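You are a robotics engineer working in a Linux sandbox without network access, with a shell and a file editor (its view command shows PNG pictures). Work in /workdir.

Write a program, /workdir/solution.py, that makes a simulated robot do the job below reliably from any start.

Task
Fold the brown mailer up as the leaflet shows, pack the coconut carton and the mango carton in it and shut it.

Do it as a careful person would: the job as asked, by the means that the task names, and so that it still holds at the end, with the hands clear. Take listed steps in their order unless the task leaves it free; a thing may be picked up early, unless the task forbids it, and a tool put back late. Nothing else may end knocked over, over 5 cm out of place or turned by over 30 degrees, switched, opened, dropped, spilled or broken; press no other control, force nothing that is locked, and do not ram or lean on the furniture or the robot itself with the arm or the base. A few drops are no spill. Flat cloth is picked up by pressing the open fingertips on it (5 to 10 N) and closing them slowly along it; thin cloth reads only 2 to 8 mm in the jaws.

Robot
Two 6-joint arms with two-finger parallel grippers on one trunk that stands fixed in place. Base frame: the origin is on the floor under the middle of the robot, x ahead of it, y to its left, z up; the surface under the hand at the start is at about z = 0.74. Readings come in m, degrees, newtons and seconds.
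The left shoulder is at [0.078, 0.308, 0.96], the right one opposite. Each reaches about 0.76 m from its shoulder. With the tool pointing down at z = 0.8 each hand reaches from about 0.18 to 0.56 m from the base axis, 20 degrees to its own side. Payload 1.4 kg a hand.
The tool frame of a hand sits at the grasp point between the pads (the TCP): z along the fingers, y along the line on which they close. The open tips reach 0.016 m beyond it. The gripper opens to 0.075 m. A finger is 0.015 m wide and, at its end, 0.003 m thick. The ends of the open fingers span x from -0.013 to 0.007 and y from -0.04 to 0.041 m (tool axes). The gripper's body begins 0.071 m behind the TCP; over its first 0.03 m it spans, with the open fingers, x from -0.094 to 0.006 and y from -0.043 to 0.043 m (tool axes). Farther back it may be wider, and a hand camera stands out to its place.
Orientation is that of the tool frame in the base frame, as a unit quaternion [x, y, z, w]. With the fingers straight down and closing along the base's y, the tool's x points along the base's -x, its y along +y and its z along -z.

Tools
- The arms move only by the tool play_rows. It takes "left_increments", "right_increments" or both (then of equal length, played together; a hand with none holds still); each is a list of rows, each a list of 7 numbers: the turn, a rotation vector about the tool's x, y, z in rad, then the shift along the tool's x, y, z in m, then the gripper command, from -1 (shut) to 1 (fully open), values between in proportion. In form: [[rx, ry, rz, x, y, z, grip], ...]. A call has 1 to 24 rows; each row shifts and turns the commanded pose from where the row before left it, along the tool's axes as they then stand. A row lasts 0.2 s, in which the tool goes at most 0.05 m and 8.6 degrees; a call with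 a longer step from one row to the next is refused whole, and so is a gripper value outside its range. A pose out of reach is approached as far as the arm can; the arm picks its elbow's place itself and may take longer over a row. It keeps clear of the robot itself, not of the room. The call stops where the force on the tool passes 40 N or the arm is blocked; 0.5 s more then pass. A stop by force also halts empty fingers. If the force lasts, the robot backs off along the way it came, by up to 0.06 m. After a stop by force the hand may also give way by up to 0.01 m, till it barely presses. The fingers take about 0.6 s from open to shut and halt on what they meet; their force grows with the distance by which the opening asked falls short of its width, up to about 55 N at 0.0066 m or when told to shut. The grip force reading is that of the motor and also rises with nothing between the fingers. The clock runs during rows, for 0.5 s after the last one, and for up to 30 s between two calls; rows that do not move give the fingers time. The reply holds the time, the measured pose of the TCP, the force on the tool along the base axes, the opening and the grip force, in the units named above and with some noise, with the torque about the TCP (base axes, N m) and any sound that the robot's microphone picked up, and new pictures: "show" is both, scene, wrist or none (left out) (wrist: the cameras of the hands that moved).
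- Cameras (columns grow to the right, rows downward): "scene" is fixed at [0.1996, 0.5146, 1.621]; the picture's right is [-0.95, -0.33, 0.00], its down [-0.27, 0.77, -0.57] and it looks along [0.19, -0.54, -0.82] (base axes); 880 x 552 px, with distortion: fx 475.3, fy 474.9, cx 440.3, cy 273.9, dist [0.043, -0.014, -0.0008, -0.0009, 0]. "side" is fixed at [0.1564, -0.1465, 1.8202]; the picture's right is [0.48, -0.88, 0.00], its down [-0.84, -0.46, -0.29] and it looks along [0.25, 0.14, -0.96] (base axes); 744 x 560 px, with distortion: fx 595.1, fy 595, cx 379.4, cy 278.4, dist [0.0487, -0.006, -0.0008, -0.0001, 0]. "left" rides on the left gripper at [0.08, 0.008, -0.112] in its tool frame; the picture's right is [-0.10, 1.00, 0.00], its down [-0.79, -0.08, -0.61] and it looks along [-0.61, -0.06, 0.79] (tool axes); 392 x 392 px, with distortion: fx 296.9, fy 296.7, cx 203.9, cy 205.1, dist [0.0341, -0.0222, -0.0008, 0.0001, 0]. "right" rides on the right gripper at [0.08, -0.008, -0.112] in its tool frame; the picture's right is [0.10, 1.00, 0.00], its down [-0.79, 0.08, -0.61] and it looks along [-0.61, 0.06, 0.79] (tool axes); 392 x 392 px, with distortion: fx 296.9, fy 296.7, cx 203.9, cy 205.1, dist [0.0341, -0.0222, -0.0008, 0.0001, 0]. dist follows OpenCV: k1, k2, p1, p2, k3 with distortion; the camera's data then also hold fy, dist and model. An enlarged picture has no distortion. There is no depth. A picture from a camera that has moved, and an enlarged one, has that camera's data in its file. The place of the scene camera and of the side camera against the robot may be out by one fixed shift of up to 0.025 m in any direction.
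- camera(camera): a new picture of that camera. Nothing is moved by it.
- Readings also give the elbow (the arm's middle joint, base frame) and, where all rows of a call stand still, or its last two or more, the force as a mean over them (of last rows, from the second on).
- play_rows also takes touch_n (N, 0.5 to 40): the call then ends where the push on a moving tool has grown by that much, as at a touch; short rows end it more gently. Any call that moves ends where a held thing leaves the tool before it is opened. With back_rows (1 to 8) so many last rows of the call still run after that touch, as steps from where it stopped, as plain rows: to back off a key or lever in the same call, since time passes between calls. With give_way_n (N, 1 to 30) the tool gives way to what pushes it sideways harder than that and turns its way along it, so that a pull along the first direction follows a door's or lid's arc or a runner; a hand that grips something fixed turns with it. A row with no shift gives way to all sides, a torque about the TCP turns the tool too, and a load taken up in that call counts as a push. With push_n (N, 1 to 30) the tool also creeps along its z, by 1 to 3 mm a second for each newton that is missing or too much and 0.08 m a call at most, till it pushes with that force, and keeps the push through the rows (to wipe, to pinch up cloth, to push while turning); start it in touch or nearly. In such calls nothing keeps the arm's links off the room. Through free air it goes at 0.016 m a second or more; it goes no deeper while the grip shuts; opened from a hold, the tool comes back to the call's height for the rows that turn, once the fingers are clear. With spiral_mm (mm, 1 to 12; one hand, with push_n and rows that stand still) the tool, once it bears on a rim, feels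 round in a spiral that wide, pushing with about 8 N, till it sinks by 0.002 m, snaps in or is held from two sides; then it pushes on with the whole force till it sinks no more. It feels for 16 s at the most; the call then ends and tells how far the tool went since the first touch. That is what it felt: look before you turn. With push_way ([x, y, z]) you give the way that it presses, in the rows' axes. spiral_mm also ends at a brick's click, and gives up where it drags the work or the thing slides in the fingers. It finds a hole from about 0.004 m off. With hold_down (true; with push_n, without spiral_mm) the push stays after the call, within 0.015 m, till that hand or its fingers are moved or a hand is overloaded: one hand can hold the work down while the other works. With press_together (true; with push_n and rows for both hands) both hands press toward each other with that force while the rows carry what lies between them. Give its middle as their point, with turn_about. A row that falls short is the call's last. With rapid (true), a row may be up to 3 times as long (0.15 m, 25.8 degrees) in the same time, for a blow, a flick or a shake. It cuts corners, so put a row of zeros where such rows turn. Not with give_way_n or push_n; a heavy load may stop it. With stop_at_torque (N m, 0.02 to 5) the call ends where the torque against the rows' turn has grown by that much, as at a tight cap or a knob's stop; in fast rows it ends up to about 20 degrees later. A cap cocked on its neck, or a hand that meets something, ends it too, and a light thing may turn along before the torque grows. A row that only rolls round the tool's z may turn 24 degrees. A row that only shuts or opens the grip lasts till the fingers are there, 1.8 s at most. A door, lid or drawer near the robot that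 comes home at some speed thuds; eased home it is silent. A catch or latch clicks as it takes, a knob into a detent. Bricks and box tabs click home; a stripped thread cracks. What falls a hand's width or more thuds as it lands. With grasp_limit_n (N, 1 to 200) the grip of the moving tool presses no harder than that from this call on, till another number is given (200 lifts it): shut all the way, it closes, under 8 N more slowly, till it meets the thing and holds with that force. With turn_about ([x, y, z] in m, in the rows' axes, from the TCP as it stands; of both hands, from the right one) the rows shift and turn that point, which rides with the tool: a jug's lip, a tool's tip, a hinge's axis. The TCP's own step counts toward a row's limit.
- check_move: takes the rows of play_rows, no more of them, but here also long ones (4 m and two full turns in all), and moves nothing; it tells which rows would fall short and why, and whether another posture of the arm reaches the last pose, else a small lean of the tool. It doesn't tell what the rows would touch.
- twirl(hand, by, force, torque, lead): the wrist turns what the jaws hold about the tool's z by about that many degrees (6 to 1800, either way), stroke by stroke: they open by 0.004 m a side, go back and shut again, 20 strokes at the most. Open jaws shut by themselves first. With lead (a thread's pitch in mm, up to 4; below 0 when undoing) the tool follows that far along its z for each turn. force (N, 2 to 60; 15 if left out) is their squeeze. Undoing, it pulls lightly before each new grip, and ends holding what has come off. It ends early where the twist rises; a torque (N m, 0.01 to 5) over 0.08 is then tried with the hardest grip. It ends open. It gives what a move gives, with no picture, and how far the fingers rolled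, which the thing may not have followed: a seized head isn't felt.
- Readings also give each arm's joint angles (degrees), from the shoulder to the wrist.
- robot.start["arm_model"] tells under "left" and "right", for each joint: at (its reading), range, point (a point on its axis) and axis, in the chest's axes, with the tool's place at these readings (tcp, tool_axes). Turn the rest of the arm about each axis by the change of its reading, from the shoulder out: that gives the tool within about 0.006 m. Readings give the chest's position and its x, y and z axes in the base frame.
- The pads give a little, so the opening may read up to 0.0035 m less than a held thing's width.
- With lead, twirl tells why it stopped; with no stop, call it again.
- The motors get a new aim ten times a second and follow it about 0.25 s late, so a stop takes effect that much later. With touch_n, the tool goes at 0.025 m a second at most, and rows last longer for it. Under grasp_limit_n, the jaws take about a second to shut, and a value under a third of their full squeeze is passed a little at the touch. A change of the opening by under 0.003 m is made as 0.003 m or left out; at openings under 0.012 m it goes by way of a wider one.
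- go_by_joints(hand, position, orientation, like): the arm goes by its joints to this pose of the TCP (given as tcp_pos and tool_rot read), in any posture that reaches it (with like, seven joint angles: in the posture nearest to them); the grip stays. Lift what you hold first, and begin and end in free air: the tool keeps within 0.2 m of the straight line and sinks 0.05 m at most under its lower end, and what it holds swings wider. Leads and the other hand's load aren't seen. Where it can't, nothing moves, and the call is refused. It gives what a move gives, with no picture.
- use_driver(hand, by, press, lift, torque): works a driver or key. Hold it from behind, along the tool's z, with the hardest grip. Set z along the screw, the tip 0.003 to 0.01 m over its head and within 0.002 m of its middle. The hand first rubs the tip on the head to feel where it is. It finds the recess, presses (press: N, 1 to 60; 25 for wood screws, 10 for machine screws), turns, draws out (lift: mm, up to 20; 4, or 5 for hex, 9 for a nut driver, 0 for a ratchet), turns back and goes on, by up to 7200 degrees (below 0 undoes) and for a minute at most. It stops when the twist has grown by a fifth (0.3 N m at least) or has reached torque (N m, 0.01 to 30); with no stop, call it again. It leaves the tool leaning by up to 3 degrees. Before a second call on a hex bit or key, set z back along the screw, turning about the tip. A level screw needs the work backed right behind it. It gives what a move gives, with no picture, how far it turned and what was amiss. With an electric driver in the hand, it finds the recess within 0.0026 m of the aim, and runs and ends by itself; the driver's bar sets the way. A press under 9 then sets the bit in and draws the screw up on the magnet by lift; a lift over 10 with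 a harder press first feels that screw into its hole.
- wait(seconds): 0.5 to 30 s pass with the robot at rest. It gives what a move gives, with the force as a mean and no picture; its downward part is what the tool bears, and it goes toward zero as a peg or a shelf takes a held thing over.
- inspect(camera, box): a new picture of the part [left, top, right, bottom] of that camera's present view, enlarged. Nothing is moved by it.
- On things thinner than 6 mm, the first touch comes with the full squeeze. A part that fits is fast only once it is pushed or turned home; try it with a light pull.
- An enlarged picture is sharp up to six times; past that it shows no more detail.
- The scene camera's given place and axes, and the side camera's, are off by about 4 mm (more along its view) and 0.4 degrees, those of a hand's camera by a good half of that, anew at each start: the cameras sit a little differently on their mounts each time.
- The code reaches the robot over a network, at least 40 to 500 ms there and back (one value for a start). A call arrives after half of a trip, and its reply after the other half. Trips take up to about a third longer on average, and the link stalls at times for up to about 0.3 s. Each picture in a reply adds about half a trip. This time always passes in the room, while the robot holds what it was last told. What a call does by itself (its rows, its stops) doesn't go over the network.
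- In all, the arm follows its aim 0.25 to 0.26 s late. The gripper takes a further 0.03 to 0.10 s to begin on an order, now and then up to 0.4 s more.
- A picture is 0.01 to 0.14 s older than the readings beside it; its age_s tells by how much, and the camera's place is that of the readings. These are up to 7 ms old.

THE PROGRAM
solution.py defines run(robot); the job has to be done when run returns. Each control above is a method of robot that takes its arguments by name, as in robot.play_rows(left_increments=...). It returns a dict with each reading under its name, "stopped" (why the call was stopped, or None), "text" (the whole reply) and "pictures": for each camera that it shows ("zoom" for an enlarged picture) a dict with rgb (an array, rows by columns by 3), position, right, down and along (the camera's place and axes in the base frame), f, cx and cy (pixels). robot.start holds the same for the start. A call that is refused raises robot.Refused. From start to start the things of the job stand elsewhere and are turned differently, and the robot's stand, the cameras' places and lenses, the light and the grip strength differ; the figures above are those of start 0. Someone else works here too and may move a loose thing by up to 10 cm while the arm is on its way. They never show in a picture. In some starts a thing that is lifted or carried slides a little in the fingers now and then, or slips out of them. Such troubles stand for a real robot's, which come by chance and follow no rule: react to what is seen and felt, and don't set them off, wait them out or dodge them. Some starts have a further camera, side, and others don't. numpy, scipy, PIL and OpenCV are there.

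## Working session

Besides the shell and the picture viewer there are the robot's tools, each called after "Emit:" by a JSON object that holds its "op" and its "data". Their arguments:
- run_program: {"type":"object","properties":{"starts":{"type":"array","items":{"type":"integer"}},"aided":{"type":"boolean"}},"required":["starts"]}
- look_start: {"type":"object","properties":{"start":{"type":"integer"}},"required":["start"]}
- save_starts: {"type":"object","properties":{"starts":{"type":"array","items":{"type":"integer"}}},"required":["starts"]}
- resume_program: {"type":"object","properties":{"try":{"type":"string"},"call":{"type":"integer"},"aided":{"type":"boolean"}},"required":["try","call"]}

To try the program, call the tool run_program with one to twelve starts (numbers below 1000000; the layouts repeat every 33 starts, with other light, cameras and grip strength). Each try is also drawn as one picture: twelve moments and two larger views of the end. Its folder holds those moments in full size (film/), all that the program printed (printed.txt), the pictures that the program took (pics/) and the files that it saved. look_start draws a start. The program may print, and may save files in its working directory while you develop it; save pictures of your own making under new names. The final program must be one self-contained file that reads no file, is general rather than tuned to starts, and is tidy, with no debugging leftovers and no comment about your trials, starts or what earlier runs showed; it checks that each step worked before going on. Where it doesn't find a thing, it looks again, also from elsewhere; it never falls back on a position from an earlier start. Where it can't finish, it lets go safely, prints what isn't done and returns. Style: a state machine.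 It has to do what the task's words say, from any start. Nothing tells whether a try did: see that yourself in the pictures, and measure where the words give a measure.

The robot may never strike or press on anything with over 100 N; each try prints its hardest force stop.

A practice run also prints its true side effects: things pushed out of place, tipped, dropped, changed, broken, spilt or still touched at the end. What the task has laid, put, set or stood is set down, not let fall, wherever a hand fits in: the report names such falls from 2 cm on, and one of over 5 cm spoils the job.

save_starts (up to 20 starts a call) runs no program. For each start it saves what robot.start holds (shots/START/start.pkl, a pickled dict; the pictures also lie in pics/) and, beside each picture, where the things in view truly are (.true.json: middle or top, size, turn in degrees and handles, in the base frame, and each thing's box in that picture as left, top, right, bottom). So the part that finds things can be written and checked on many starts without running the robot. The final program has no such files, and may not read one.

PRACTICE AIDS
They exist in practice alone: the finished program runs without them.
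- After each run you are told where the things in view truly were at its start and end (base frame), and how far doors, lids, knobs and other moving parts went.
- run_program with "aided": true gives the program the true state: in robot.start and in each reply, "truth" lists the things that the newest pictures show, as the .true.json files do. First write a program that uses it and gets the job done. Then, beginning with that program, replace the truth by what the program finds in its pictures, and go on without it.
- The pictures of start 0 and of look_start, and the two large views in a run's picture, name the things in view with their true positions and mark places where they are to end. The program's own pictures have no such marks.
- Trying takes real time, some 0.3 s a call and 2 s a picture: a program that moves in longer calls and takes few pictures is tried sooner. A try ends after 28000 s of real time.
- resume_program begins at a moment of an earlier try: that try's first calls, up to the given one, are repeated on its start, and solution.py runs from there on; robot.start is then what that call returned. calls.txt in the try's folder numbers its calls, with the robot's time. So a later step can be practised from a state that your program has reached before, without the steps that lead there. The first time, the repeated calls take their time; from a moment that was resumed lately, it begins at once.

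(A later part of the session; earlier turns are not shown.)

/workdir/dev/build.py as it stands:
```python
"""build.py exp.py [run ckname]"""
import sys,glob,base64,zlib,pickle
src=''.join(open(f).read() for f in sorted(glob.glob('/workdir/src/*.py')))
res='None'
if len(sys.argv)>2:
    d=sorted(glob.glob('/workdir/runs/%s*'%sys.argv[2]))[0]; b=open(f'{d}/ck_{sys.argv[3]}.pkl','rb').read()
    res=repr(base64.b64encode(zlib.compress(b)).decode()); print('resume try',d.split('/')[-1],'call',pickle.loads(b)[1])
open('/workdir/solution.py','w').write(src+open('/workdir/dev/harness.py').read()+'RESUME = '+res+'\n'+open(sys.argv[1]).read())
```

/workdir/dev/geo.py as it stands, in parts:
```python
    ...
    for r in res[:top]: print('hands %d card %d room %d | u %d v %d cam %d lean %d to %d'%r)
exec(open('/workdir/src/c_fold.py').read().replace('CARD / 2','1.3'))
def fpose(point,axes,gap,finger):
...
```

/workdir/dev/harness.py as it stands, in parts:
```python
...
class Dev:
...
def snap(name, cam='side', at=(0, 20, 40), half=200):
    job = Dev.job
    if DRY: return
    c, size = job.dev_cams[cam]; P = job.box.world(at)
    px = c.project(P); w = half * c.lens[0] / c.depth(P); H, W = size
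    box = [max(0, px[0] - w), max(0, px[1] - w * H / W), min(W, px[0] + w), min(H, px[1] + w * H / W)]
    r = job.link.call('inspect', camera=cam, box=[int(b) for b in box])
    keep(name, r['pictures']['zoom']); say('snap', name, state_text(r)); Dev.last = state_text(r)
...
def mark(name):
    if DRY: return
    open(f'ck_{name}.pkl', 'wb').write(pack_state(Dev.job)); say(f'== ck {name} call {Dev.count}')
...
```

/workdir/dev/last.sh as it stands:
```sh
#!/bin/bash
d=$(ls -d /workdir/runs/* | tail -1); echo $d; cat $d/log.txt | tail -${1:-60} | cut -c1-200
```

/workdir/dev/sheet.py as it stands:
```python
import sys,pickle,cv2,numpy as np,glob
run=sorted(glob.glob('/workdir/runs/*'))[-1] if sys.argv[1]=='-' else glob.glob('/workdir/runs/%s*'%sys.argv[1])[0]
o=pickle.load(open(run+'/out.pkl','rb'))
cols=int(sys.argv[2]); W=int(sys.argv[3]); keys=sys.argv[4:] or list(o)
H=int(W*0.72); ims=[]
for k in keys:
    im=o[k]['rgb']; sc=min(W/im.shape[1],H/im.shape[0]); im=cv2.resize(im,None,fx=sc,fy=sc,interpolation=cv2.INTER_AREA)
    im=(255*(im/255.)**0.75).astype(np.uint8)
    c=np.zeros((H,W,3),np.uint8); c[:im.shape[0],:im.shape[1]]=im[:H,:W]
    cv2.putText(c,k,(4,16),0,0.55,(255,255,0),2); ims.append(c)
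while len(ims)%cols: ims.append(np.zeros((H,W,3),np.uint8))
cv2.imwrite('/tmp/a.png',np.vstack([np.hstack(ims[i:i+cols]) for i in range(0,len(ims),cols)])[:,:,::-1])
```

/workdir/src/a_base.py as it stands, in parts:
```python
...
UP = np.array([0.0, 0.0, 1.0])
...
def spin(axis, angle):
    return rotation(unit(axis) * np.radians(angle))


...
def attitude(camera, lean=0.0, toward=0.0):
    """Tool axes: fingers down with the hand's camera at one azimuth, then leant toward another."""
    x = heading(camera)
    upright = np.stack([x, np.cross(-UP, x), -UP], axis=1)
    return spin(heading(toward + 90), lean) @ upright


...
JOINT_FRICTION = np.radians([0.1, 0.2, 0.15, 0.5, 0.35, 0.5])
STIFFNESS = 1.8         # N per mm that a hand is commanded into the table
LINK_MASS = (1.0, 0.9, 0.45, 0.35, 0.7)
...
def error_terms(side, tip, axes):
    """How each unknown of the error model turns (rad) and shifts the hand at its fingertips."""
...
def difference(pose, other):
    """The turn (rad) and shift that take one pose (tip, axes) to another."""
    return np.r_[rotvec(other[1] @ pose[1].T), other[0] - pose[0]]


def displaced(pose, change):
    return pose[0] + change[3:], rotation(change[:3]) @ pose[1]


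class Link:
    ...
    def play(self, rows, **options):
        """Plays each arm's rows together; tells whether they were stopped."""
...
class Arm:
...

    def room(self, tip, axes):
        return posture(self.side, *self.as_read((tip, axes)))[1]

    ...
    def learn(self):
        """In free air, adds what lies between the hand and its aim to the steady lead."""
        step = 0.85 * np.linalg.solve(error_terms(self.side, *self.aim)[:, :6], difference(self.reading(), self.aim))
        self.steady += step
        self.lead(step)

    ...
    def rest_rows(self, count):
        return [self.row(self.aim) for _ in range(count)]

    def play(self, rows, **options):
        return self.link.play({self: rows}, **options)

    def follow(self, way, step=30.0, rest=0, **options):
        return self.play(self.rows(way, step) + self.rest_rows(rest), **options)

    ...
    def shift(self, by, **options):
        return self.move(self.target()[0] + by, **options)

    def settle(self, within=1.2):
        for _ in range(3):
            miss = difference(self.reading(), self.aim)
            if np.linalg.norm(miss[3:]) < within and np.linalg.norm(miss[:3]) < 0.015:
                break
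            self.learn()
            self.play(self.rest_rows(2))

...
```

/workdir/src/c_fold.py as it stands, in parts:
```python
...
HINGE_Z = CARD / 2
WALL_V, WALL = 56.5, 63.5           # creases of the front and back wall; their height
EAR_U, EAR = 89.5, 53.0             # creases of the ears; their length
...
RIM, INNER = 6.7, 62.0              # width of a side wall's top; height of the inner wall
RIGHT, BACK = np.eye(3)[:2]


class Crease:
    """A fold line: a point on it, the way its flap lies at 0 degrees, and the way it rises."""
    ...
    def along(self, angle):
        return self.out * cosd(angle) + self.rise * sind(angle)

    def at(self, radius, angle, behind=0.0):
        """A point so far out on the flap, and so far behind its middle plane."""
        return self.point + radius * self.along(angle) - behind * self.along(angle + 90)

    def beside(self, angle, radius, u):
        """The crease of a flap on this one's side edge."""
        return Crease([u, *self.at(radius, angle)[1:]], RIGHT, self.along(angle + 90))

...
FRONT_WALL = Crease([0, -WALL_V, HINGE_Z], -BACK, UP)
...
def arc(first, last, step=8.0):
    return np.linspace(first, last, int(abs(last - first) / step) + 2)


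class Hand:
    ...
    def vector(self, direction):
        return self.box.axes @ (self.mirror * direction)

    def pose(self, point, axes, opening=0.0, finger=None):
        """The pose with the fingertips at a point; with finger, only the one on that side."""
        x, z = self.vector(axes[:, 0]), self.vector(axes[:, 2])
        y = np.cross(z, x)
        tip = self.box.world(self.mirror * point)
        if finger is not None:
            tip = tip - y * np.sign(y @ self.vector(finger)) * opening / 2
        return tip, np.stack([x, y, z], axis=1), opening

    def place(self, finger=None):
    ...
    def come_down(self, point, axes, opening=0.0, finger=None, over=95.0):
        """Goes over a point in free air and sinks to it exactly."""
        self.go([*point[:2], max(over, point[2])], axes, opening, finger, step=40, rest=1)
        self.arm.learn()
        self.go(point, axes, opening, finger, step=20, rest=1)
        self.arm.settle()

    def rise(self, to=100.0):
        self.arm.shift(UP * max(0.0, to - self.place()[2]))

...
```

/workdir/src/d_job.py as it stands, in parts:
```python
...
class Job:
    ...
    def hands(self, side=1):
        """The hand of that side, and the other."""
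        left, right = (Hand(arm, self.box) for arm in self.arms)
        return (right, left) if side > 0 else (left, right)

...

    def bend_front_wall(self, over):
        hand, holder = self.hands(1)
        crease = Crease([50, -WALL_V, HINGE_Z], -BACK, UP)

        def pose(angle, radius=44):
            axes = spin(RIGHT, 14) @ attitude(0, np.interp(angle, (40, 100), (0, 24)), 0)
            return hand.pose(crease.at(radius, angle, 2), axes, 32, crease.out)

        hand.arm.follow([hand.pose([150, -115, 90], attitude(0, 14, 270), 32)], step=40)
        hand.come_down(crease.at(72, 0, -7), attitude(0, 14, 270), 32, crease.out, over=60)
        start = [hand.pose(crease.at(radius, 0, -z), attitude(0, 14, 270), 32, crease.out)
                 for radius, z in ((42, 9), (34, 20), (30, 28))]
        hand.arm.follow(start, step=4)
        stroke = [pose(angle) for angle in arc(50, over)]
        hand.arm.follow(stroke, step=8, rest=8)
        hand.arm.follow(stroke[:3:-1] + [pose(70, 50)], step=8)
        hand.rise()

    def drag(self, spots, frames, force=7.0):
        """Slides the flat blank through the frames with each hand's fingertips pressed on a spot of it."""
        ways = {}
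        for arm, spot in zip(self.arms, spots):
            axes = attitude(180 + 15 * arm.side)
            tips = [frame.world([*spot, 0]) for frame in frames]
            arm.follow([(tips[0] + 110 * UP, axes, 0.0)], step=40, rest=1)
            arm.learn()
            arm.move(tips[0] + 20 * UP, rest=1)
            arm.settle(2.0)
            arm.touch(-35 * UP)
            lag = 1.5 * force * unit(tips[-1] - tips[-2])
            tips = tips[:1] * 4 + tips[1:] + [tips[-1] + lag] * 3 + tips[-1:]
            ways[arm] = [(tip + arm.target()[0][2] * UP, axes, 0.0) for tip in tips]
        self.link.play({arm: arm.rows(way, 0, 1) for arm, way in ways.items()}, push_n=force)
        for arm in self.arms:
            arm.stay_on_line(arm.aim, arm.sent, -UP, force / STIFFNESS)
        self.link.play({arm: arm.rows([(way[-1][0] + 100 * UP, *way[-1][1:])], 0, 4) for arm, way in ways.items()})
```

Emit:
{"op": "resume_program", "data": {"try": "019_start32", "call": 113, "aided": true}}

```text
start 32: the program ran to its end; ended at 281 s after 33 calls; force stops 0; side effects: mailer is still touched; picture: runs/030_start32/film.png
truly, at the start (base frame, m): brown mailer middle [0.347, -0.007, 0.741], turned -97.0 degrees; coconut carton middle [0.411, 0.362, 0.75], turned -127.0 degrees; brown mailer inside top [0.351, -0.007, 0.743], turned -97.0 degrees; mango carton middle [0.432, -0.413, 0.75], turned 156.0 degrees; brown mailer left inner wall middle [0.369, 0.186, 0.741], turned to 0.0 degrees (shut 90.0, open 0.0); brown mailer left wall top middle [0.365, 0.152, 0.741], turned to 0.0 degrees (shut 90.0, open 0.0); brown mailer right inner wall middle [0.325, -0.2, 0.741], turned to 0.0 degrees (shut 90.0, open 0.0); brown mailer right wall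 top middle [0.329, -0.166, 0.741], turned to 0.0 degrees (shut 90.0, open 0.0); brown mailer left outer wall middle [0.361, 0.117, 0.741], turned to -0.0 degrees (shut 90.0, open 0.0); brown mailer right outer wall middle [0.333, -0.131, 0.741], turned to -0.0 degrees (shut 90.0, open 0.0); brown mailer right back ear middle [0.42, -0.131, 0.741], turned to 0.0 degrees (shut 90.0, open 0.0); brown mailer left front ear middle [0.274, 0.117, 0.741], turned to -0.0 degrees (shut 90.0, open 0.0); brown mailer left back ear middle [0.446, 0.097, 0.741], turned to 0.0 degrees (shut 90.0, open 0.0); brown mailer right front ear middle [0.248, -0.111, 0.741], turned to -0.0 degrees (shut 90.0, open 0.0); brown mailer right lid wing middle [0.509, -0.131, 0.741], turned to 0.0 degrees (shut 90.0, open 0.0); brown mailer back wall middle [0.435, -0.017, 0.741], turned to -0.0 degrees (shut 90.0, open 0.0)
truly, at the end (base frame, m): brown mailer middle [0.405, -0.009, 0.741], turned -77.0 degrees; coconut carton middle [0.411, 0.362, 0.75], turned -127.0 degrees; brown mailer inside top [0.409, -0.008, 0.743], turned -77.0 degrees; mango carton middle [0.432, -0.413, 0.75], turned 156.0 degrees; brown mailer left outer wall middle [0.378, 0.113, 0.742], turned to 0.1 degrees (shut 90.0, open 0.0); brown mailer back wall middle [0.491, 0.01, 0.742], turned to 0.0 degrees (shut 90.0, open 0.0); brown mailer left back ear middle [0.464, 0.122, 0.742], turned to 0.0 degrees (shut 90.0, open 0.0); brown mailer front wall middle [0.321, -0.028, 0.75], turned to 15.3 degrees (shut 90.0, open 0.0); brown mailer left wall top middle [0.37, 0.147, 0.742], turned to -0.1 degrees (shut 90.0, open 0.0); brown mailer left front ear middle [0.296, 0.084, 0.749], turned to 0.0 degrees (shut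 90.0, open 0.0); brown mailer right front ear middle [0.349, -0.137, 0.76], turned to 27.1 degrees (shut 90.0, open 0.0); brown mailer left inner wall middle [0.362, 0.18, 0.742], turned to 0.1 degrees (shut 90.0, open 0.0); brown mailer left lid wing middle [0.552, 0.132, 0.742], turned to 0.0 degrees (shut 90.0, open 0.0); brown mailer lid middle [0.575, 0.029, 0.742], turned to -0.0 degrees (shut 90.0, open 0.0); brown mailer right back ear middle [0.515, -0.102, 0.742], turned to 0.1 degrees (shut 90.0, open 0.0); brown mailer right outer wall middle [0.433, -0.131, 0.742], turned to 0.1 degrees (shut 90.0, open 0.0)
truly, parts that move: brown mailer left inner wall turns from 90 (shut) to 0 (open) degrees: 0 at the start, 0 to 0.1 on the way, 0.1 at the end; brown mailer left wall top turns from 90 (shut) to 0 (open) degrees: 0 at the start, -0.1 to 0 on the way, -0.1 at the end; brown mailer right inner wall turns from 90 (shut) to 0 (open) degrees: 0 at the start, 0 to 0 on the way, 0 at the end; brown mailer right wall top turns from 90 (shut) to 0 (open) degrees: 0 at the start, 0 to 0 on the way, -0 at the end; brown mailer left outer wall turns from 90 (shut) to 0 (open) degrees: -0 at the start, -0 to 0.1 on the way, 0.1 at the end; brown mailer right outer wall turns from 90 (shut) to 0 (open) degrees: -0 at the start, -0 to 0.1 on the way, 0.1 at the end; brown mailer right back ear turns from 90 (shut) to 0 (open) degrees: 0 at the start, 0 to 0.1 on the way, 0.1 at the end; brown mailer left front ear turns from 90 (shut) to 0 (open) degrees: -0 at the start, -0 to -0 on the way, 0 at the end
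```

```bash
cd /workdir; dev/last.sh 70
```

```text
/workdir/runs/030_start32
#114 209s l tip -51 23 91 |e 4 -5 -4 |F -2 -3 -0 |g 0  [378 -2 2 -93/0] 
#115 211s l tip -58 26 20 |e -3 -2 -0 |F 0 -0 1 |g 0  
#116 212s l tip -56 29 20 |e -1 1 0 |F -2 -2 1 |g 0  
#117 214s l tip -55 27 18 |e -0 -1 -2 |F 1 2 -0 |g 0  
#118 215s l tip -55 29 21 |e -0 1 1 |F 0 -0 -2 |g 0  
#119 217s l tip -55 29 5 |e 0 1 15 |F -2 -2 0 |g 0 STOP  [378 -2 1 -93/0] 
#120 219s l tip -56 28 -0 |e -0 -0 -5 |F 0 0 27 |g 0  
#121 221s r tip 138 -86 97 |e 4 3 -4 |F 0 -0 1 |g 32  
#122 223s r tip 134 -84 42 |e 2 6 -2 |F -1 1 1 |g 32  
#123 224s r tip 130 -89 22 |e -2 0 1 |F 0 0 0 |g 32  
#124 226s r tip 132 -89 21 |e -0 1 0 |F -0 -1 1 |g 32  
#125 228s r tip 132 -90 5 |e -0 -0 12 |F 0 2 1 |g 32 STOP  
#126 233s r tip 98 -87 32 |e 5 3 -1 |F -0 2 -2 |g 32  [377 -1 1 -94/0] feR=7
#127 235s r tip 97 -87 32 |e 4 3 -1 |F 0 2 -0 |g 32  
#128 237s r tip 141 -88 18 |e -0 1 -1 |F -1 1 -1 |g 32  
#129 238s r tip 135 -89 21 |e -3 0 -3 |F 0 -0 1 |g 32  
#130 240s r tip 138 -89 24 |e -0 0 0 |F -1 -2 -2 |g 32  
#131 242s r tip 137 -93 12 |e -1 -3 10 |F 1 1 -0 |g 32 STOP  
#132 245s r tip 107 -91 38 |e 5 -1 -3 |F 1 -0 -2 |g 32  [377 -1 1 -94/0] feR=44
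#133 246s r tip 110 -95 20 |e 4 -0 -2 |F 1 -0 1 |g 12  [377 -1 1 -94/0] feR=41
#134 248s r tip 107 -94 23 |e 1 0 1 |F 0 -1 2 |g 2  [377 -1 1 -94/0] feR=51
#135 252s r tip 110 -71 41 |e 4 4 0 |F -1 -3 -3 |g 2  [379 -2 2 -92/0] feR=52 front=34
#136 256s r tip 136 -76 72 |e 1 -0 3 |F -0 0 -1 |g 24  [378 -2 1 -93/0] feR=27 front=15
#137 257s r tip 137 -77 74 |e 1 -1 5 |F -1 1 -1 |g 24  
== ck peeled call 137
#138 261s r tip 160 -109 91 |e 10 6 1 |F -2 1 0 |g 33  
#139 263s r tip 61 -101 71 |e 11 12 7 |F 2 -1 -1 |g 33  
#140 265s r tip 50 -112 13 |e 0 1 1 |F -0 -0 1 |g 33  
#142 270s r tip 54 -88 28 |e 4 -17 -5 |F -0 -5 -3 |g 34  [379 -3 1 -92/0] feR=27 front=29
#143 275s r tip 69 -54 15 |e 19 -48 -16 |F 4 -12 6 |g 32  [405 -9 1 -77/0] feR=27 front=20
#144 278s r tip 49 -60 49 |e -1 -0 -2 |F 2 -1 1 |g 31  [405 -9 1 -77/0] feR=27 front=15
snap front [405 -9 1 -77/0] feR=27 front=15
== ck front call 146
```

```bash
cd /workdir; python - <<'E'
s=open('src/d_job.py').read()
i=s.index('    def bend_front_wall('); j=s.index('    def drag(')
s=s[:i]+'''    def bend_front_wall(self, over, rest=15.0):
        hand, holder = self.hands(1)
        crease = Crease([50, -WALL_V, HINGE_Z], -BACK, UP)

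        def pose(angle, load=1.0):
            axes = spin(RIGHT, 14) @ attitude(0, np.interp(angle, (60, 110), (0, 24)), 0)
            tip = crease.at(WALL, angle, 1) + 12 * axes[:, 2] if angle < 76 else crease.at(WALL - 12, angle, 1)
            force = 4.5 * crease.along(angle + 90) - np.interp(angle, (40, 76), (2, 0)) * crease.along(angle)
            return hand.pose(tip + load * GIVE * force, axes, 32, crease.out)

        hand.arm.follow([hand.pose([150, -115, 90], attitude(0, 14, 270), 32)], step=40)
        hand.come_down(crease.at(72, 0, -6), attitude(0, 14, 270), 32, crease.out, over=60)
        angles = arc(rest, over)
        for part in np.array_split(angles, 6):
            hand.arm.follow([pose(angle) for angle in part], step=6)
        hand.arm.play(hand.arm.rest_rows(10))
        hand.arm.follow([pose(angle, 0) for angle in arc(over, 66)], step=8)
        hand.rise()

'''+s[j:]
open('src/d_job.py','w').write(s)
s=open('src/c_fold.py').read()
s=s.replace("RIGHT, BACK = np.eye(3)[:2]\n","RIGHT, BACK = np.eye(3)[:2]\nGIVE = np.array([3.3, 3.3, 1.0])    # mm that a fingertip yields to each newton\n")
open('src/c_fold.py','w').write(s)
E
cat > /tmp/e.py <<'E'
def experiment(job):
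    Dev.all = True
    job.bend_front_wall(146)
    snap('front'); mark('front')
E
python dev/build.py /tmp/e.py 030 peeled
```

```text
resume try 030_start32 call 137
```

Emit:
{"op": "resume_program", "data": {"try": "030_start32", "call": 137, "aided": true}}

```text
start 32: the program ran to its end; ended at 288 s after 15 calls; force stops 0; side effects: mailer is still touched; picture: runs/031_start32/film.png
truly, at the start (base frame, m): brown mailer middle [0.347, -0.007, 0.741], turned -97.0 degrees; coconut carton middle [0.411, 0.362, 0.75], turned -127.0 degrees; brown mailer inside top [0.351, -0.007, 0.743], turned -97.0 degrees; mango carton middle [0.432, -0.413, 0.75], turned 156.0 degrees; brown mailer left inner wall middle [0.369, 0.186, 0.741], turned to 0.0 degrees (shut 90.0, open 0.0); brown mailer left wall top middle [0.365, 0.152, 0.741], turned to 0.0 degrees (shut 90.0, open 0.0); brown mailer right inner wall middle [0.325, -0.2, 0.741], turned to 0.0 degrees (shut 90.0, open 0.0); brown mailer right wall top middle [0.329, -0.166, 0.741], turned to 0.0 degrees (shut 90.0, open 0.0); brown mailer left outer wall middle [0.361, 0.117, 0.741], turned to -0.0 degrees (shut 90.0, open 0.0); brown mailer right outer wall middle [0.333, -0.131, 0.741], turned to -0.0 degrees (shut 90.0, open 0.0); brown mailer right back ear middle [0.42, -0.131, 0.741], turned to 0.0 degrees (shut 90.0, open 0.0); brown mailer left front ear middle [0.274, 0.117, 0.741], turned to -0.0 degrees (shut 90.0, open 0.0); brown mailer left back ear middle [0.446, 0.097, 0.741], turned to 0.0 degrees (shut 90.0, open 0.0); brown mailer right front ear middle [0.248, -0.111, 0.741], turned to -0.0 degrees (shut 90.0, open 0.0); brown mailer right lid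 wing middle [0.509, -0.131, 0.741], turned to 0.0 degrees (shut 90.0, open 0.0); brown mailer back wall middle [0.435, -0.017, 0.741], turned to -0.0 degrees (shut 90.0, open 0.0)
truly, at the end (base frame, m): brown mailer middle [0.385, -0.005, 0.741], turned -89.0 degrees; coconut carton middle [0.411, 0.362, 0.75], turned -127.0 degrees; brown mailer inside top [0.389, -0.005, 0.743], turned -89.0 degrees; mango carton middle [0.432, -0.413, 0.75], turned 156.0 degrees; brown mailer left outer wall middle [0.382, 0.12, 0.742], turned to 0.0 degrees (shut 90.0, open 0.0); brown mailer back wall middle [0.473, -0.003, 0.742], turned to 0.0 degrees (shut 90.0, open 0.0); brown mailer left back ear middle [0.468, 0.112, 0.742], turned to 0.0 degrees (shut 90.0, open 0.0); brown mailer front wall middle [0.309, -0.007, 0.766], turned to 51.8 degrees (shut 90.0, open 0.0); brown mailer right front ear middle [0.321, -0.119, 0.772], turned to 27.1 degrees (shut 90.0, open 0.0); brown mailer left wall top middle [0.381, 0.155, 0.742], turned to -0.1 degrees (shut 90.0, open 0.0); brown mailer left front ear middle [0.307, 0.108, 0.765], turned to 0.0 degrees (shut 90.0, open 0.0); brown mailer left inner wall middle [0.38, 0.189, 0.742], turned to 0.1 degrees (shut 90.0, open 0.0); brown mailer left lid wing middle [0.557, 0.104, 0.742], turned to 0.0 degrees (shut 90.0, open 0.0); brown mailer lid middle [0.559, -0.001, 0.742], turned to -0.0 degrees (shut 90.0, open 0.0); brown mailer right outer wall middle [0.388, -0.13, 0.742], turned to 0.0 degrees (shut 90.0, open 0.0); brown mailer right wall top middle [0.389, -0.165, 0.742], turned to -0.0 degrees (shut 90.0, open 0.0)
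truly, parts that move: brown mailer left inner wall turns from 90 (shut) to 0 (open) degrees: 0 at the start, 0 to 0.1 on the way, 0.1 at the end; brown mailer left wall top turns from 90 (shut) to 0 (open) degrees: 0 at the start, -0.1 to 0 on the way, -0.1 at the end; brown mailer right inner wall turns from 90 (shut) to 0 (open) degrees: 0 at the start, 0 to 0 on the way, 0 at the end; brown mailer right wall top turns from 90 (shut) to 0 (open) degrees: 0 at the start, 0 to 0 on the way, -0 at the end; brown mailer left outer wall turns from 90 (shut) to 0 (open) degrees: -0 at the start, -0 to 0.1 on the way, 0 at the end; brown mailer right outer wall turns from 90 (shut) to 0 (open) degrees: -0 at the start, -0 to -0 on the way, 0 at the end; brown mailer right back ear turns from 90 (shut) to 0 (open) degrees: 0 at the start, 0 to 0 on the way, 0 at the end; brown mailer left front ear turns from 90 (shut) to 0 (open) degrees: -0 at the start, -0 to -0 on the way, 0 at the end
```

```bash
cd /workdir; dev/last.sh 70
```

```text
/workdir/runs/031_start32
#138 261s r tip 160 -109 90 |e 10 6 1 |F -1 0 -1 |g 33  [378 -2 1 -93/0] feR=27 front=15
#139 263s r tip 61 -101 71 |e 11 12 7 |F 3 -1 -0 |g 33  
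#140 265s r tip 51 -112 12 |e 1 1 1 |F -0 -0 1 |g 33  
#141 266s r tip 51 -112 12 |e 1 1 1 |F -1 0 -1 |g 33  
#142 267s r tip 50 -113 11 |e -0 0 0 |F -0 2 -1 |g 33  
#143 270s r tip 51 -92 24 |e 1 -12 -4 |F -1 -4 -3 |g 34  [378 -2 1 -93/0] feR=27 front=25
#144 272s r tip 53 -81 39 |e 3 -18 -6 |F 0 -4 -2 |g 34  [379 -3 1 -92/0] feR=27 front=41
#145 274s r tip 55 -56 51 |e 5 -17 -5 |F -2 -3 1 |g 34  [379 -3 1 -92/0] feR=27 front=68
#146 276s r tip 55 -40 47 |e 5 -21 -8 |F -3 -2 -1 |g 34  [379 -3 1 -92/0] feR=27 front=83
#147 278s r tip 55 -31 35 |e 5 -29 -11 |F 3 -9 4 |g 34  [379 -3 1 -92/0] feR=27 front=95
#148 280s r tip 54 -31 19 |e 4 -40 -12 |F 1 -10 6 |g 34  [380 -3 1 -92/0] feR=27 front=95
#149 283s r tip 55 -30 18 |e 5 -39 -13 |F 4 -9 4 |g 32  [382 -4 1 -91/0] feR=27 front=91
#150 286s r tip 46 -67 50 |e -3 -2 -1 |F 2 -2 0 |g 31  [385 -5 1 -89/0] feR=27 front=55
#151 288s r tip 46 -65 93 |e -4 0 -9 |F -1 0 -1 |g 31 right hand out of reach, approached as far as the arm can: row 2 (row 2: the arm would meet the other arm; short by 0.005 m and 0.0 degrees) [385 
snap front [385 -5 1 -89/0] feR=27 front=52
== ck front call 152
```

```bash
cd /workdir; cat > /tmp/k.py <<'E'
import pickle,glob,numpy as np
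exec(open('/workdir/src/a_base.py').read())
np.set_printoptions(precision=2,suppress=True,linewidth=170)
T=[];Q=[];G=[]
for f in sorted(glob.glob('runs/*/data.pkl'))[-14:]:
    for side,sent,read,F,M,stop,n in pickle.load(open(f,'rb')):
        if stop: continue
        E=error_terms(side,*read); J=E[:,:6]
        dq=np.linalg.solve(J,difference(read,sent))
        if np.abs(dq).max()>0.25: continue
        Mt=M+np.cross(-0.016*read[1][:,2],F)
        tau=J[:3].T@Mt+J[3:].T@F/1000
        load=np.r_[0,[E[:,6+k]@J[:,1+k]/(J[:,1+k]@J[:,1+k]) for k in range(4)],0]
        T.append(tau);Q.append(dq);G.append(load)
T,Q,G=map(np.array,(T,Q,G)); print(len(T))
for j in range(6):
    A=np.c_[-T[:,j],G[:,j],np.ones(len(T))]
    r=least_squares(lambda x:A@x-Q[:,j],[0.01,0,0],loss='cauchy',f_scale=0.003)
    print(j,'k Nm/rad',round(1/r.x[0],1),'grav',round(r.x[1],4),'off deg',np.degrees(r.x[2]).round(2),'res deg',np.degrees(np.median(abs(r.fun))).round(2),'tau sd',T[:,j].std().round(2))
E
python /tmp/k.py
```

```text
Traceback (most recent call last):
  File "/tmp/k.py", line 7, in <module>
    if stop: continue
       ^^^^
ValueError: The truth value of an array with more than one element is ambiguous. Use a.any() or a.all()
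```

```bash
cd /workdir; python dev/sheet.py - 1 700
```

```text
(no output)
```

View /tmp/a.png

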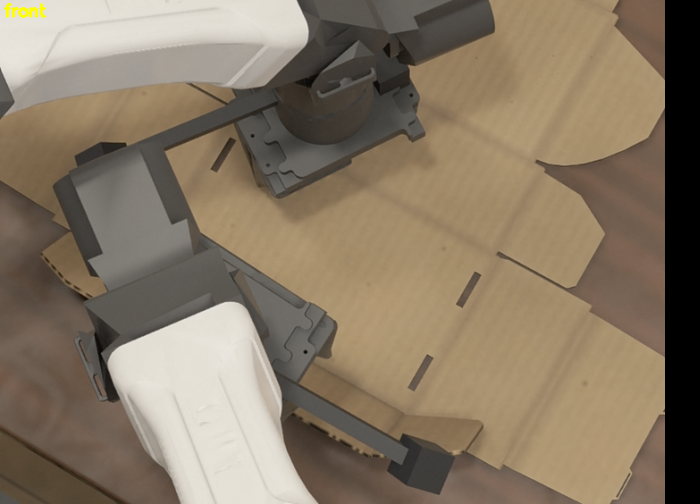

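```bash
cd /workdir; sed -i 's/        if stop: continue/        if not isinstance(stop,bool) or stop: continue/; s/\[-14:\]/[-11:]/' /tmp/k.py; python /tmp/k.py
```

```text
551
0 k Nm/rad 211.8 grav 0.0 off deg 0.21 res deg 0.34 tau sd 0.6
1 k Nm/rad 295.3 grav 0.0014 off deg -1.05 res deg 0.44 tau sd 1.57
2 k Nm/rad 695.1 grav -0.0082 off deg 1.84 res deg 0.6 tau sd 1.0
3 k Nm/rad 77.1 grav 0.0056 off deg -0.1 res deg 0.99 tau sd 0.48
4 k Nm/rad 20.1 grav 0.134 off deg -0.6 res deg 0.6 tau sd 0.32
5 k Nm/rad 9.8 grav 0.0001 off deg 0.06 res deg 0.65 tau sd 0.11
```

```bash
cd /workdir; cat > /tmp/k.py <<'E'
import pickle,glob,numpy as np
exec(open('/workdir/src/a_base.py').read())
np.set_printoptions(precision=2,suppress=True,linewidth=170)
for f in sorted(glob.glob('runs/*/data.pkl'))[-1:]:
    for side,sent,read,F,M,stop,n in pickle.load(open(f,'rb')):
        E=error_terms(side,*read); J=E[:,:6]
        dq=np.linalg.solve(error_terms(side,*displaced(read,difference(read,sent)/2))[:,:6],difference(read,sent))
        Mt=M+np.cross(-0.016*read[1][:,2],F)
        tau=J[:3].T@Mt+J[3:].T@F/1000
        print(n,'dq',np.degrees(dq),'tau',-tau,'F',F)
E
python /tmp/k.py
```

```text
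138 dq [ 1.95 -2.96  2.93  0.2  -1.79 -0.68] tau [-0.1  -0.17  0.11  0.26 -0.14  0.01] F [ 0.5  0.9 -1.4]
139 dq [ 1.88 -1.39  3.13 -0.14 -1.46  0.94] tau [ 0.32 -0.54 -1.26 -0.74  0.06 -0.03] F [-1.  -3.  -0.4]
140 dq [ 1.81 -1.59  3.79 -1.6  -1.44  0.58] tau [-0.16  0.32  0.19 -0.04 -0.02  0.03] F [-0.3  0.3  1.2]
141 dq [ 2.07 -1.96  3.83 -1.77 -1.49  0.69] tau [-0.12 -0.26  0.14  0.19 -0.16 -0.02] F [ 0.2  1.  -1.3]
142 dq [ 2.03 -1.79  3.55 -1.4  -1.44  0.58] tau [ 0.35 -0.29  0.05  0.11  0.13  0.13] F [ 1.6  0.1 -1.2]
143 dq [ 1.66 -2.11  3.38 -1.86 -3.45 -1.56] tau [-1.24 -1.28 -1.09 -0.29 -0.79 -0.22] F [-3.9  1.  -3.3]
144 dq [ 1.35 -2.43  3.29 -2.82 -4.28 -1.88] tau [-1.15 -1.06 -1.28 -0.53 -0.69 -0.17] F [-4.1  0.1 -2.1]
145 dq [ 1.05 -2.22  3.46 -4.21 -2.4  -2.19] tau [-1.44  0.15 -0.02 -0.1  -0.64 -0.12] F [-3.4  2.1  0.7]
146 dq [ 0.96 -2.14  3.13 -4.54 -2.48 -2.61] tau [-1.27 -0.4  -0.16 -0.02 -0.57 -0.12] F [-2.1  2.8 -1.2]
147 dq [ 0.67 -2.    2.98 -5.79 -3.21 -3.66] tau [-1.62 -0.03 -2.4  -1.69 -0.8  -0.39] F [-8.8 -2.3  3.9]
148 dq [ 0.73 -1.76  2.83 -7.46 -5.47 -4.22] tau [-2.47  0.45 -2.12 -1.71 -1.32 -0.59] F [-10.2  -0.3   6. ]
149 dq [ 0.8  -2.12  3.01 -7.44 -5.43 -3.87] tau [-1.63 -0.31 -3.03 -2.05 -0.9  -0.42] F [-9.6 -3.2  4.3]
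150 dq [ 1.75 -1.58  3.39 -0.31 -2.07  0.59] tau [-0.2  -0.27 -0.85 -0.56 -0.1  -0.04] F [-1.9 -1.5  0.3]
151 dq [ 1.69 -2.78  2.52  1.83 -1.66 -0.39] tau [-0.07 -0.17  0.17  0.27 -0.09 -0.02] F [ 0.5  0.9 -1. ]
```

```bash
cd /workdir; python - <<'E'
s=open('src/a_base.py').read()
s=s.replace("STIFFNESS = 1.8 ","JOINT_STIFFNESS = np.array([70, 70, 70, 12, 12, 8.0])    # N m per rad\nSTIFFNESS = 1.8 ")
s=s.replace('''    def room(self, tip, axes):''','''    def exerting(self, tip, axes, force):
        """The pose to aim at so that the fingertips, pushing with this force, come to lie here."""
        joints = error_terms(self.side, tip, axes)[:, :6]
        return displaced((tip, axes), joints @ (force @ joints[3:] / 1000 / JOINT_STIFFNESS))

    def room(self, tip, axes):''')
open('src/a_base.py','w').write(s)
s=open('src/c_fold.py').read()
s=s.replace("GIVE = np.array([3.3, 3.3, 1.0])    # mm that a fingertip yields to each newton\n","")
s=s.replace('''    def pose(self, point, axes, opening=0.0, finger=None):''','''    def pose(self, point, axes, opening=0.0, finger=None, force=None):''')
s=s.replace('''        return tip, np.stack([x, y, z], axis=1), opening
''','''        pose = tip, np.stack([x, y, z], axis=1)
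        return *(pose if force is None else self.arm.exerting(*pose, self.vector(force))), opening
''')
open('src/c_fold.py','w').write(s)
s=open('src/d_job.py').read()
i=s.index('    def bend_front_wall('); j=s.index('    def drag(')
s=s[:i]+'''    def bend_front_wall(self, over, rest=15.0):
        hand, holder = self.hands(1)
        crease = Crease([50, -WALL_V, HINGE_Z], -BACK, UP)

        def pose(angle, load=1.0, lean=None):
            axes = spin(RIGHT, 14) @ attitude(0, lean or np.interp(angle, (40, 90), (0, 24)), 0)
            tip = crease.at(WALL, angle, 1) + 11 * axes[:, 2] if angle < 76 else crease.at(WALL - 11, angle, 1)
            force = 4.7 * crease.along(angle + 90) - np.interp(angle, (40, 76), (2, 0)) * crease.along(angle)
            return hand.pose(tip, axes, 32, crease.out, load * force)

        hand.arm.follow([hand.pose([150, -115, 90], attitude(0, 14, 270), 32)], step=40)
        hand.come_down(crease.at(72, 0, -6), attitude(0, 14, 270), 32, crease.out, over=60)
        angles = arc(rest, over)
        for part in np.array_split(angles, 8):
            hand.arm.follow([pose(angle) for angle in part], step=6)
        hand.arm.play(hand.arm.rest_rows(10))
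        hand.arm.follow([pose(angle, np.interp(angle, (100, over), (0, 1)), 24) for angle in arc(over, 76)], step=8)
        hand.arm.shift(hand.vector([25, -4, 50]))

'''+s[j:]
open('src/d_job.py','w').write(s)
E
python dev/build.py /tmp/e.py 030 peeled
```

```text
resume try 030_start32 call 137
```

Emit:
{"op": "resume_program", "data": {"try": "030_start32", "call": 137, "aided": true}}

```text
start 32: the program ran to its end; ended at 290 s after 16 calls; force stops 0; side effects: mailer is still touched; picture: runs/032_start32/film.png
truly, at the start (base frame, m): brown mailer middle [0.347, -0.007, 0.741], turned -97.0 degrees; coconut carton middle [0.411, 0.362, 0.75], turned -127.0 degrees; brown mailer inside top [0.351, -0.007, 0.743], turned -97.0 degrees; mango carton middle [0.432, -0.413, 0.75], turned 156.0 degrees; brown mailer left inner wall middle [0.369, 0.186, 0.741], turned to 0.0 degrees (shut 90.0, open 0.0); brown mailer left wall top middle [0.365, 0.152, 0.741], turned to 0.0 degrees (shut 90.0, open 0.0); brown mailer right inner wall middle [0.325, -0.2, 0.741], turned to 0.0 degrees (shut 90.0, open 0.0); brown mailer right wall top middle [0.329, -0.166, 0.741], turned to 0.0 degrees (shut 90.0, open 0.0); brown mailer left outer wall middle [0.361, 0.117, 0.741], turned to -0.0 degrees (shut 90.0, open 0.0); brown mailer right outer wall middle [0.333, -0.131, 0.741], turned to -0.0 degrees (shut 90.0, open 0.0); brown mailer right back ear middle [0.42, -0.131, 0.741], turned to 0.0 degrees (shut 90.0, open 0.0); brown mailer left front ear middle [0.274, 0.117, 0.741], turned to -0.0 degrees (shut 90.0, open 0.0); brown mailer left back ear middle [0.446, 0.097, 0.741], turned to 0.0 degrees (shut 90.0, open 0.0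); brown mailer right front ear middle [0.248, -0.111, 0.741], turned to -0.0 degrees (shut 90.0, open 0.0); brown mailer right lid wing middle [0.509, -0.131, 0.741], turned to 0.0 degrees (shut 90.0, open 0.0); brown mailer back wall middle [0.435, -0.017, 0.741], turned to -0.0 degrees (shut 90.0, open 0.0)
truly, at the end (base frame, m): brown mailer middle [0.387, -0.006, 0.741], turned -87.0 degrees; coconut carton middle [0.411, 0.362, 0.75], turned -127.0 degrees; brown mailer inside top [0.391, -0.006, 0.743], turned -87.0 degrees; mango carton middle [0.432, -0.413, 0.75], turned 156.0 degrees; brown mailer left outer wall middle [0.381, 0.119, 0.742], turned to 0.0 degrees (shut 90.0, open 0.0); brown mailer back wall middle [0.475, -0.002, 0.742], turned to 0.0 degrees (shut 90.0, open 0.0); brown mailer left back ear middle [0.468, 0.113, 0.742], turned to 0.0 degrees (shut 90.0, open 0.0); brown mailer right front ear middle [0.327, -0.121, 0.773], turned to 26.5 degrees (shut 90.0, open 0.0); brown mailer front wall middle [0.312, -0.009, 0.767], turned to 54.6 degrees (shut 90.0, open 0.0); brown mailer left wall top middle [0.379, 0.154, 0.742], turned to -0.1 degrees (shut 90.0, open 0.0); brown mailer left front ear middle [0.307, 0.105, 0.766], turned to 0.0 degrees (shut 90.0, open 0.0); brown mailer left inner wall middle [0.378, 0.188, 0.742], turned to 0.1 degrees (shut 90.0, open 0.0); brown mailer right outer wall middle [0.392, -0.131, 0.742], turned to 0.1 degrees (shut 90.0, open 0.0); brown mailer left lid wing middle [0.556, 0.107, 0.742], turned to 0.0 degrees (shut 90.0, open 0.0); brown mailer lid middle [0.561, 0.002, 0.742], turned to -0.0 degrees (shut 90.0, open 0.0); brown mailer right wall top middle [0.394, -0.166, 0.742], turned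 to 0.1 degrees (shut 90.0, open 0.0)
truly, parts that move: brown mailer left inner wall turns from 90 (shut) to 0 (open) degrees: 0 at the start, 0 to 0.1 on the way, 0.1 at the end; brown mailer left wall top turns from 90 (shut) to 0 (open) degrees: 0 at the start, -0.1 to 0 on the way, -0.1 at the end; brown mailer right inner wall turns from 90 (shut) to 0 (open) degrees: 0 at the start, 0 to 0 on the way, 0 at the end; brown mailer right wall top turns from 90 (shut) to 0 (open) degrees: 0 at the start, 0 to 0.1 on the way, 0.1 at the end; brown mailer left outer wall turns from 90 (shut) to 0 (open) degrees: -0 at the start, -0 to -0 on the way, 0 at the end; brown mailer right outer wall turns from 90 (shut) to 0 (open) degrees: -0 at the start, -0 to 0.1 on the way, 0.1 at the end; brown mailer right back ear turns from 90 (shut) to 0 (open) degrees: 0 at the start, 0 to 0 on the way, 0 at the end; brown mailer left front ear turns from 90 (shut) to 0 (open) degrees: -0 at the start, -0 to -0 on the way, 0 at the end
```

```bash
cd /workdir; dev/last.sh 70
```

```text
/workdir/runs/032_start32
#138 261s r tip 160 -109 91 |e 10 6 1 |F -1 0 -1 |g 33  [378 -2 1 -93/0] feR=27 front=15
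#139 263s r tip 60 -101 72 |e 10 12 8 |F 3 -1 -0 |g 33  
#140 265s r tip 51 -112 12 |e 1 1 1 |F -1 -0 1 |g 33  
#141 266s r tip 50 -112 12 |e -0 1 1 |F -2 1 -1 |g 33  
#142 269s r tip 49 -88 33 |e 9 -19 -6 |F -1 -8 -0 |g 34  [378 -2 1 -92/0] feR=27 front=30
#143 271s r tip 50 -65 52 |e 11 -16 -7 |F -2 -4 0 |g 34  [380 -3 1 -92/0] feR=27 front=58
#144 273s r tip 48 -49 58 |e 11 -15 -11 |F -0 -2 -1 |g 34  [380 -3 1 -92/0] feR=27 front=75
#145 274s r tip 49 -35 60 |e 8 -18 -12 |F -2 -2 -2 |g 34  [380 -3 1 -92/0] feR=27 front=90
#146 276s r tip 50 -30 57 |e 5 -24 -12 |F 2 -8 4 |g 34  [380 -3 1 -92/0] feR=27 front=95
#147 278s r tip 50 -29 48 |e 1 -32 -12 |F 2 -9 7 |g 34  
#148 280s r tip 54 -29 34 |e 0 -35 -12 |F -1 -9 6 |g 32  [381 -3 1 -91/0] feR=27 front=95
#149 282s r tip 57 -29 19 |e -1 -36 -11 |F -0 -9 7 |g 32  [381 -4 1 -91/0] feR=26 front=95
#150 284s r tip 57 -29 19 |e -1 -36 -11 |F 1 -11 8 |g 32  [382 -4 1 -91/0] feR=26 front=95
#151 288s r tip 52 -60 49 |e 2 -5 -6 |F -2 1 -1 |g 31  [387 -6 1 -87/0] feR=26 front=59
#152 290s r tip 71 -54 98 |e -4 5 -8 |F 1 -0 -1 |g 31  [387 -6 1 -87/0] feR=26 front=55
snap front [387 -6 1 -87/0] feR=26 front=55
== ck front call 153
```

```bash
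cd /workdir; python - <<'E'
s=open('src/d_job.py').read()
i=s.index('    def bend_front_wall('); j=s.index('    def drag(')
s=s[:i]+'''    def bend_front_wall(self, rest, over):
        """Pushes the front wall from its rest to an angle with one finger's pad."""
        hand, holder = self.hands(1)
        crease = Crease([50, -WALL_V, HINGE_Z], -BACK, UP)

        def pose(angle, load=1.0, lean=None, clear=0.0):
            axes = spin(RIGHT, 14) @ attitude(0, lean or np.interp(angle, (20, 70), (0, 24)), 0)
            tip = crease.at(WALL, angle, 1) + 11 * axes[:, 2] if angle < 76 else crease.at(WALL - 11, angle, 1)
            force = 4.3 * crease.along(angle + 90) - np.interp(angle, (40, 76), (2, 0)) * crease.along(angle)
            return hand.pose(tip - clear * BACK, axes, 32, crease.out, load * force)

        tip, axes, _ = start = pose(rest, 0, clear=10)
        hand.arm.follow([(tip + (80 - tip[2]) * UP, axes, 32)], step=40, rest=1)
        hand.arm.learn()
        hand.arm.follow([start], step=20, rest=1)
        hand.arm.settle(2.0)
        for part in np.array_split(arc(rest, over), 3):
            hand.arm.follow([pose(angle) for angle in part], step=6)
        hand.arm.play(hand.arm.rest_rows(10))
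        hand.arm.follow([pose(angle, np.interp(angle, (over * 0.7, over), (0, 1)), 24) for angle in arc(over, over * 0.5)], step=8)
        hand.arm.shift(hand.vector([25, -4, 50]))

    def flatten_front_ear(self, wall):
        hand, holder = self.hands(1)
        ear, axes = FRONT_WALL.beside(wall, 38, EAR_U), attitude(0, 28, 0)
        hand.come_down(ear.at(40, 55), axes, over=85)
        for angle in (0, -15, -30):
            hand.arm.follow([hand.pose(ear.at(40, angle, -4), axes, 0, None, -1.5 * ear.along(angle + 90))], step=6, rest=2)
        hand.arm.follow([hand.pose(ear.at(44, 20, -4), axes), hand.pose([*ear.at(44, 20, -4)[:2], 85], axes)], step=12)

'''+s[j:]
open('src/d_job.py','w').write(s)
E
cat > /tmp/e.py <<'E'
def experiment(job):
    Dev.all = True
    job.bend_front_wall(15, 88)
    job.flatten_front_ear(50)
    mark('flat')
    job.bend_front_wall(50, 146)
    snap('front'); mark('front')
E
python dev/build.py /tmp/e.py 030 peeled
```

```text
resume try 030_start32 call 137
```

Emit:
{"op": "resume_program", "data": {"try": "030_start32", "call": 137, "aided": true}}

```text
start 32: the program ran to its end; ended at 315 s after 26 calls; force stops 0; side effects: mailer is still touched; picture: runs/033_start32/film.png
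truly, at the start (base frame, m): brown mailer middle [0.347, -0.007, 0.741], turned -97.0 degrees; coconut carton middle [0.411, 0.362, 0.75], turned -127.0 degrees; brown mailer inside top [0.351, -0.007, 0.743], turned -97.0 degrees; mango carton middle [0.432, -0.413, 0.75], turned 156.0 degrees; brown mailer left inner wall middle [0.369, 0.186, 0.741], turned to 0.0 degrees (shut 90.0, open 0.0); brown mailer left wall top middle [0.365, 0.152, 0.741], turned to 0.0 degrees (shut 90.0, open 0.0); brown mailer right inner wall middle [0.325, -0.2, 0.741], turned to 0.0 degrees (shut 90.0, open 0.0); brown mailer right wall top middle [0.329, -0.166, 0.741], turned to 0.0 degrees (shut 90.0, open 0.0); brown mailer left outer wall middle [0.361, 0.117, 0.741], turned to -0.0 degrees (shut 90.0, open 0.0); brown mailer right outer wall middle [0.333, -0.131, 0.741], turned to -0.0 degrees (shut 90.0, open 0.0); brown mailer right back ear middle [0.42, -0.131, 0.741], turned to 0.0 degrees (shut 90.0, open 0.0); brown mailer left front ear middle [0.274, 0.117, 0.741], turned to -0.0 degrees (shut 90.0, open 0.0); brown mailer left back ear middle [0.446, 0.097, 0.741], turned to 0.0 degrees (shut 90.0, open 0.0); brown mailer right front ear middle [0.248, -0.111, 0.741], turned to -0.0 degrees (shut 90.0, open 0.0); brown mailer right lid wing middle [0.509, -0.131, 0.741], turned to 0.0 degrees (shut 90.0, open 0.0); brown mailer back wall middle [0.435, -0.017, 0.741], turned to -0.0 degrees (shut 90.0, open 0.0)
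truly, at the end (base frame, m): brown mailer middle [0.379, -0.002, 0.741], turned -92.0 degrees; coconut carton middle [0.411, 0.362, 0.75], turned -127.0 degrees; brown mailer inside top [0.383, -0.003, 0.743], turned -92.0 degrees; mango carton middle [0.432, -0.413, 0.75], turned 156.0 degrees; brown mailer left outer wall middle [0.383, 0.122, 0.742], turned to 0.0 degrees (shut 90.0, open 0.0); brown mailer back wall middle [0.467, -0.006, 0.742], turned to 0.0 degrees (shut 90.0, open 0.0); brown mailer left back ear middle [0.47, 0.109, 0.742], turned to 0.4 degrees (shut 90.0, open 0.0); brown mailer right front ear middle [0.308, -0.114, 0.771], turned to -18.7 degrees (shut 90.0, open 0.0); brown mailer front wall middle [0.32, 0.0, 0.773], turned to 85.4 degrees (shut 90.0, open 0.0); brown mailer left wall top middle [0.385, 0.157, 0.742], turned to -0.1 degrees (shut 90.0, open 0.0); brown mailer left front ear middle [0.315, 0.113, 0.771], turned to -21.8 degrees (shut 90.0, open 0.0); brown mailer right outer wall middle [0.374, -0.127, 0.741], turned to -0.0 degrees (shut 90.0, open 0.0); brown mailer left inner wall middle [0.386, 0.192, 0.742], turned to 0.1 degrees (shut 90.0, open 0.0); brown mailer left lid wing middle [0.557, 0.096, 0.742], turned to 0.3 degrees (shut 90.0, open 0.0); brown mailer lid middle [0.553, -0.009, 0.742], turned to -0.0 degrees (shut 90.0, open 0.0); brown mailer right wall top middle [0.373, -0.162, 0.742], turned to 1.2 degrees (shut 90.0, open 0.0)
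truly, parts that move: brown mailer left inner wall turns from 90 (shut) to 0 (open) degrees: 0 at the start, 0 to 0.1 on the way, 0.1 at the end; brown mailer left wall top turns from 90 (shut) to 0 (open) degrees: 0 at the start, -0.1 to 0 on the way, -0.1 at the end; brown mailer right inner wall turns from 90 (shut) to 0 (open) degrees: 0 at the start, 0 to 0 on the way, 0 at the end; brown mailer right wall top turns from 90 (shut) to 0 (open) degrees: 0 at the start, 0 to 1.2 on the way, 1.2 at the end; brown mailer left outer wall turns from 90 (shut) to 0 (open) degrees: -0 at the start, -0 to 0.4 on the way, 0 at the end; brown mailer right outer wall turns from 90 (shut) to 0 (open) degrees: -0 at the start, -0 to -0 on the way, -0 at the end; brown mailer right back ear turns from 90 (shut) to 0 (open) degrees: 0 at the start, 0 to 0.1 on the way, 0.1 at the end; brown mailer left front ear turns from 90 (shut) to 0 (open) degrees: -0 at the start, -46 to -0 on the way, -21.8 at the end
```

```bash
cd /workdir; dev/last.sh 70
```

```text
/workdir/runs/033_start32
#138 261s r tip 62 -98 83 |e 12 11 3 |F -2 1 -0 |g 33  [378 -2 1 -93/0] feR=27 front=15
#139 263s r tip 49 -107 16 |e -1 3 6 |F 0 0 1 |g 33  
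#140 264s r tip 50 -110 11 |e -0 0 1 |F -0 -0 1 |g 33  
#141 267s r tip 48 -83 36 |e 11 -19 -9 |F -3 -5 -2 |g 34  [379 -3 1 -92/0] feR=27 front=37
#142 270s r tip 46 -53 56 |e 11 -16 -13 |F -2 -3 -1 |g 34  [379 -3 1 -92/0] feR=27 front=72
#143 272s r tip 47 -34 59 |e 4 -18 -12 |F 2 -5 -2 |g 34  [379 -3 1 -92/0] feR=27 front=93
#144 275s r tip 47 -34 59 |e 4 -18 -12 |F 1 -4 -1 |g 34  
#145 278s r tip 46 -88 35 |e 0 -3 -4 |F 1 -0 1 |g 33  [379 -3 1 -92/0] feR=27 front=51
#146 280s r tip 69 -90 85 |e -1 -2 -4 |F 0 0 -0 |g 33  
#147 282s r tip 111 -62 77 |e -2 -6 -8 |F 1 -2 1 |g 0  
#148 283s r tip 111 -57 50 |e -2 -1 -2 |F -0 -1 1 |g 0  
#149 284s r tip 112 -55 51 |e -0 0 -0 |F -1 1 -2 |g 0  
#150 287s r tip 130 -85 29 |e -4 4 1 |F -1 2 0 |g 0  [379 -3 1 -92/0] feR=-4 front=38
#151 289s r tip 128 -90 25 |e -3 6 2 |F -1 1 3 |g 0  [379 -3 1 -92/0] feR=-3 front=30
#152 290s r tip 124 -96 20 |e -2 5 2 |F 1 1 2 |g 0  [379 -2 1 -92/0] feR=-2 front=20
#153 293s r tip 129 -65 85 |e -1 2 0 |F -1 0 -1 |g 0  [379 -2 1 -92/0] feR=6 front=37
== ck flat call 153
#154 294s r tip 50 -84 84 |e 3 5 4 |F 2 -2 -0 |g 32  
#155 296s r tip 49 -90 46 |e 2 -0 4 |F 0 1 2 |g 32  
#156 297s r tip 48 -90 41 |e 1 0 -1 |F 2 -1 0 |g 32  
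#157 301s r tip 42 -37 62 |e 1 -14 -10 |F 2 -4 -2 |g 32  [379 -2 1 -92/0] feR=6 front=91
#158 304s r tip 45 -9 54 |e -5 -10 -4 |F 1 -4 1 |g 32  [379 -2 1 -92/0] feR=2 front=122
#159 306s r tip 47 7 35 |e -10 0 5 |F 3 -6 20 |g 32  [379 -2 1 -92/0] feL=-28 feR=-28 front=148
#160 309s r tip 47 8 33 |e -10 2 3 |F 1 -2 10 |g 32  [379 -2 1 -92/0] feL=-46 feR=-46 front=152
#161 313s r tip 43 -59 53 |e -2 -0 -3 |F -2 3 -1 |g 32  [379 -2 1 -92/0] feL=-22 feR=-19 front=85
#162 314s r tip 65 -58 102 |e -5 4 -4 |F -1 1 -0 |g 32  
snap front [379 -2 1 -92/0] feL=-22 feR=-19 front=85
== ck front call 163
```

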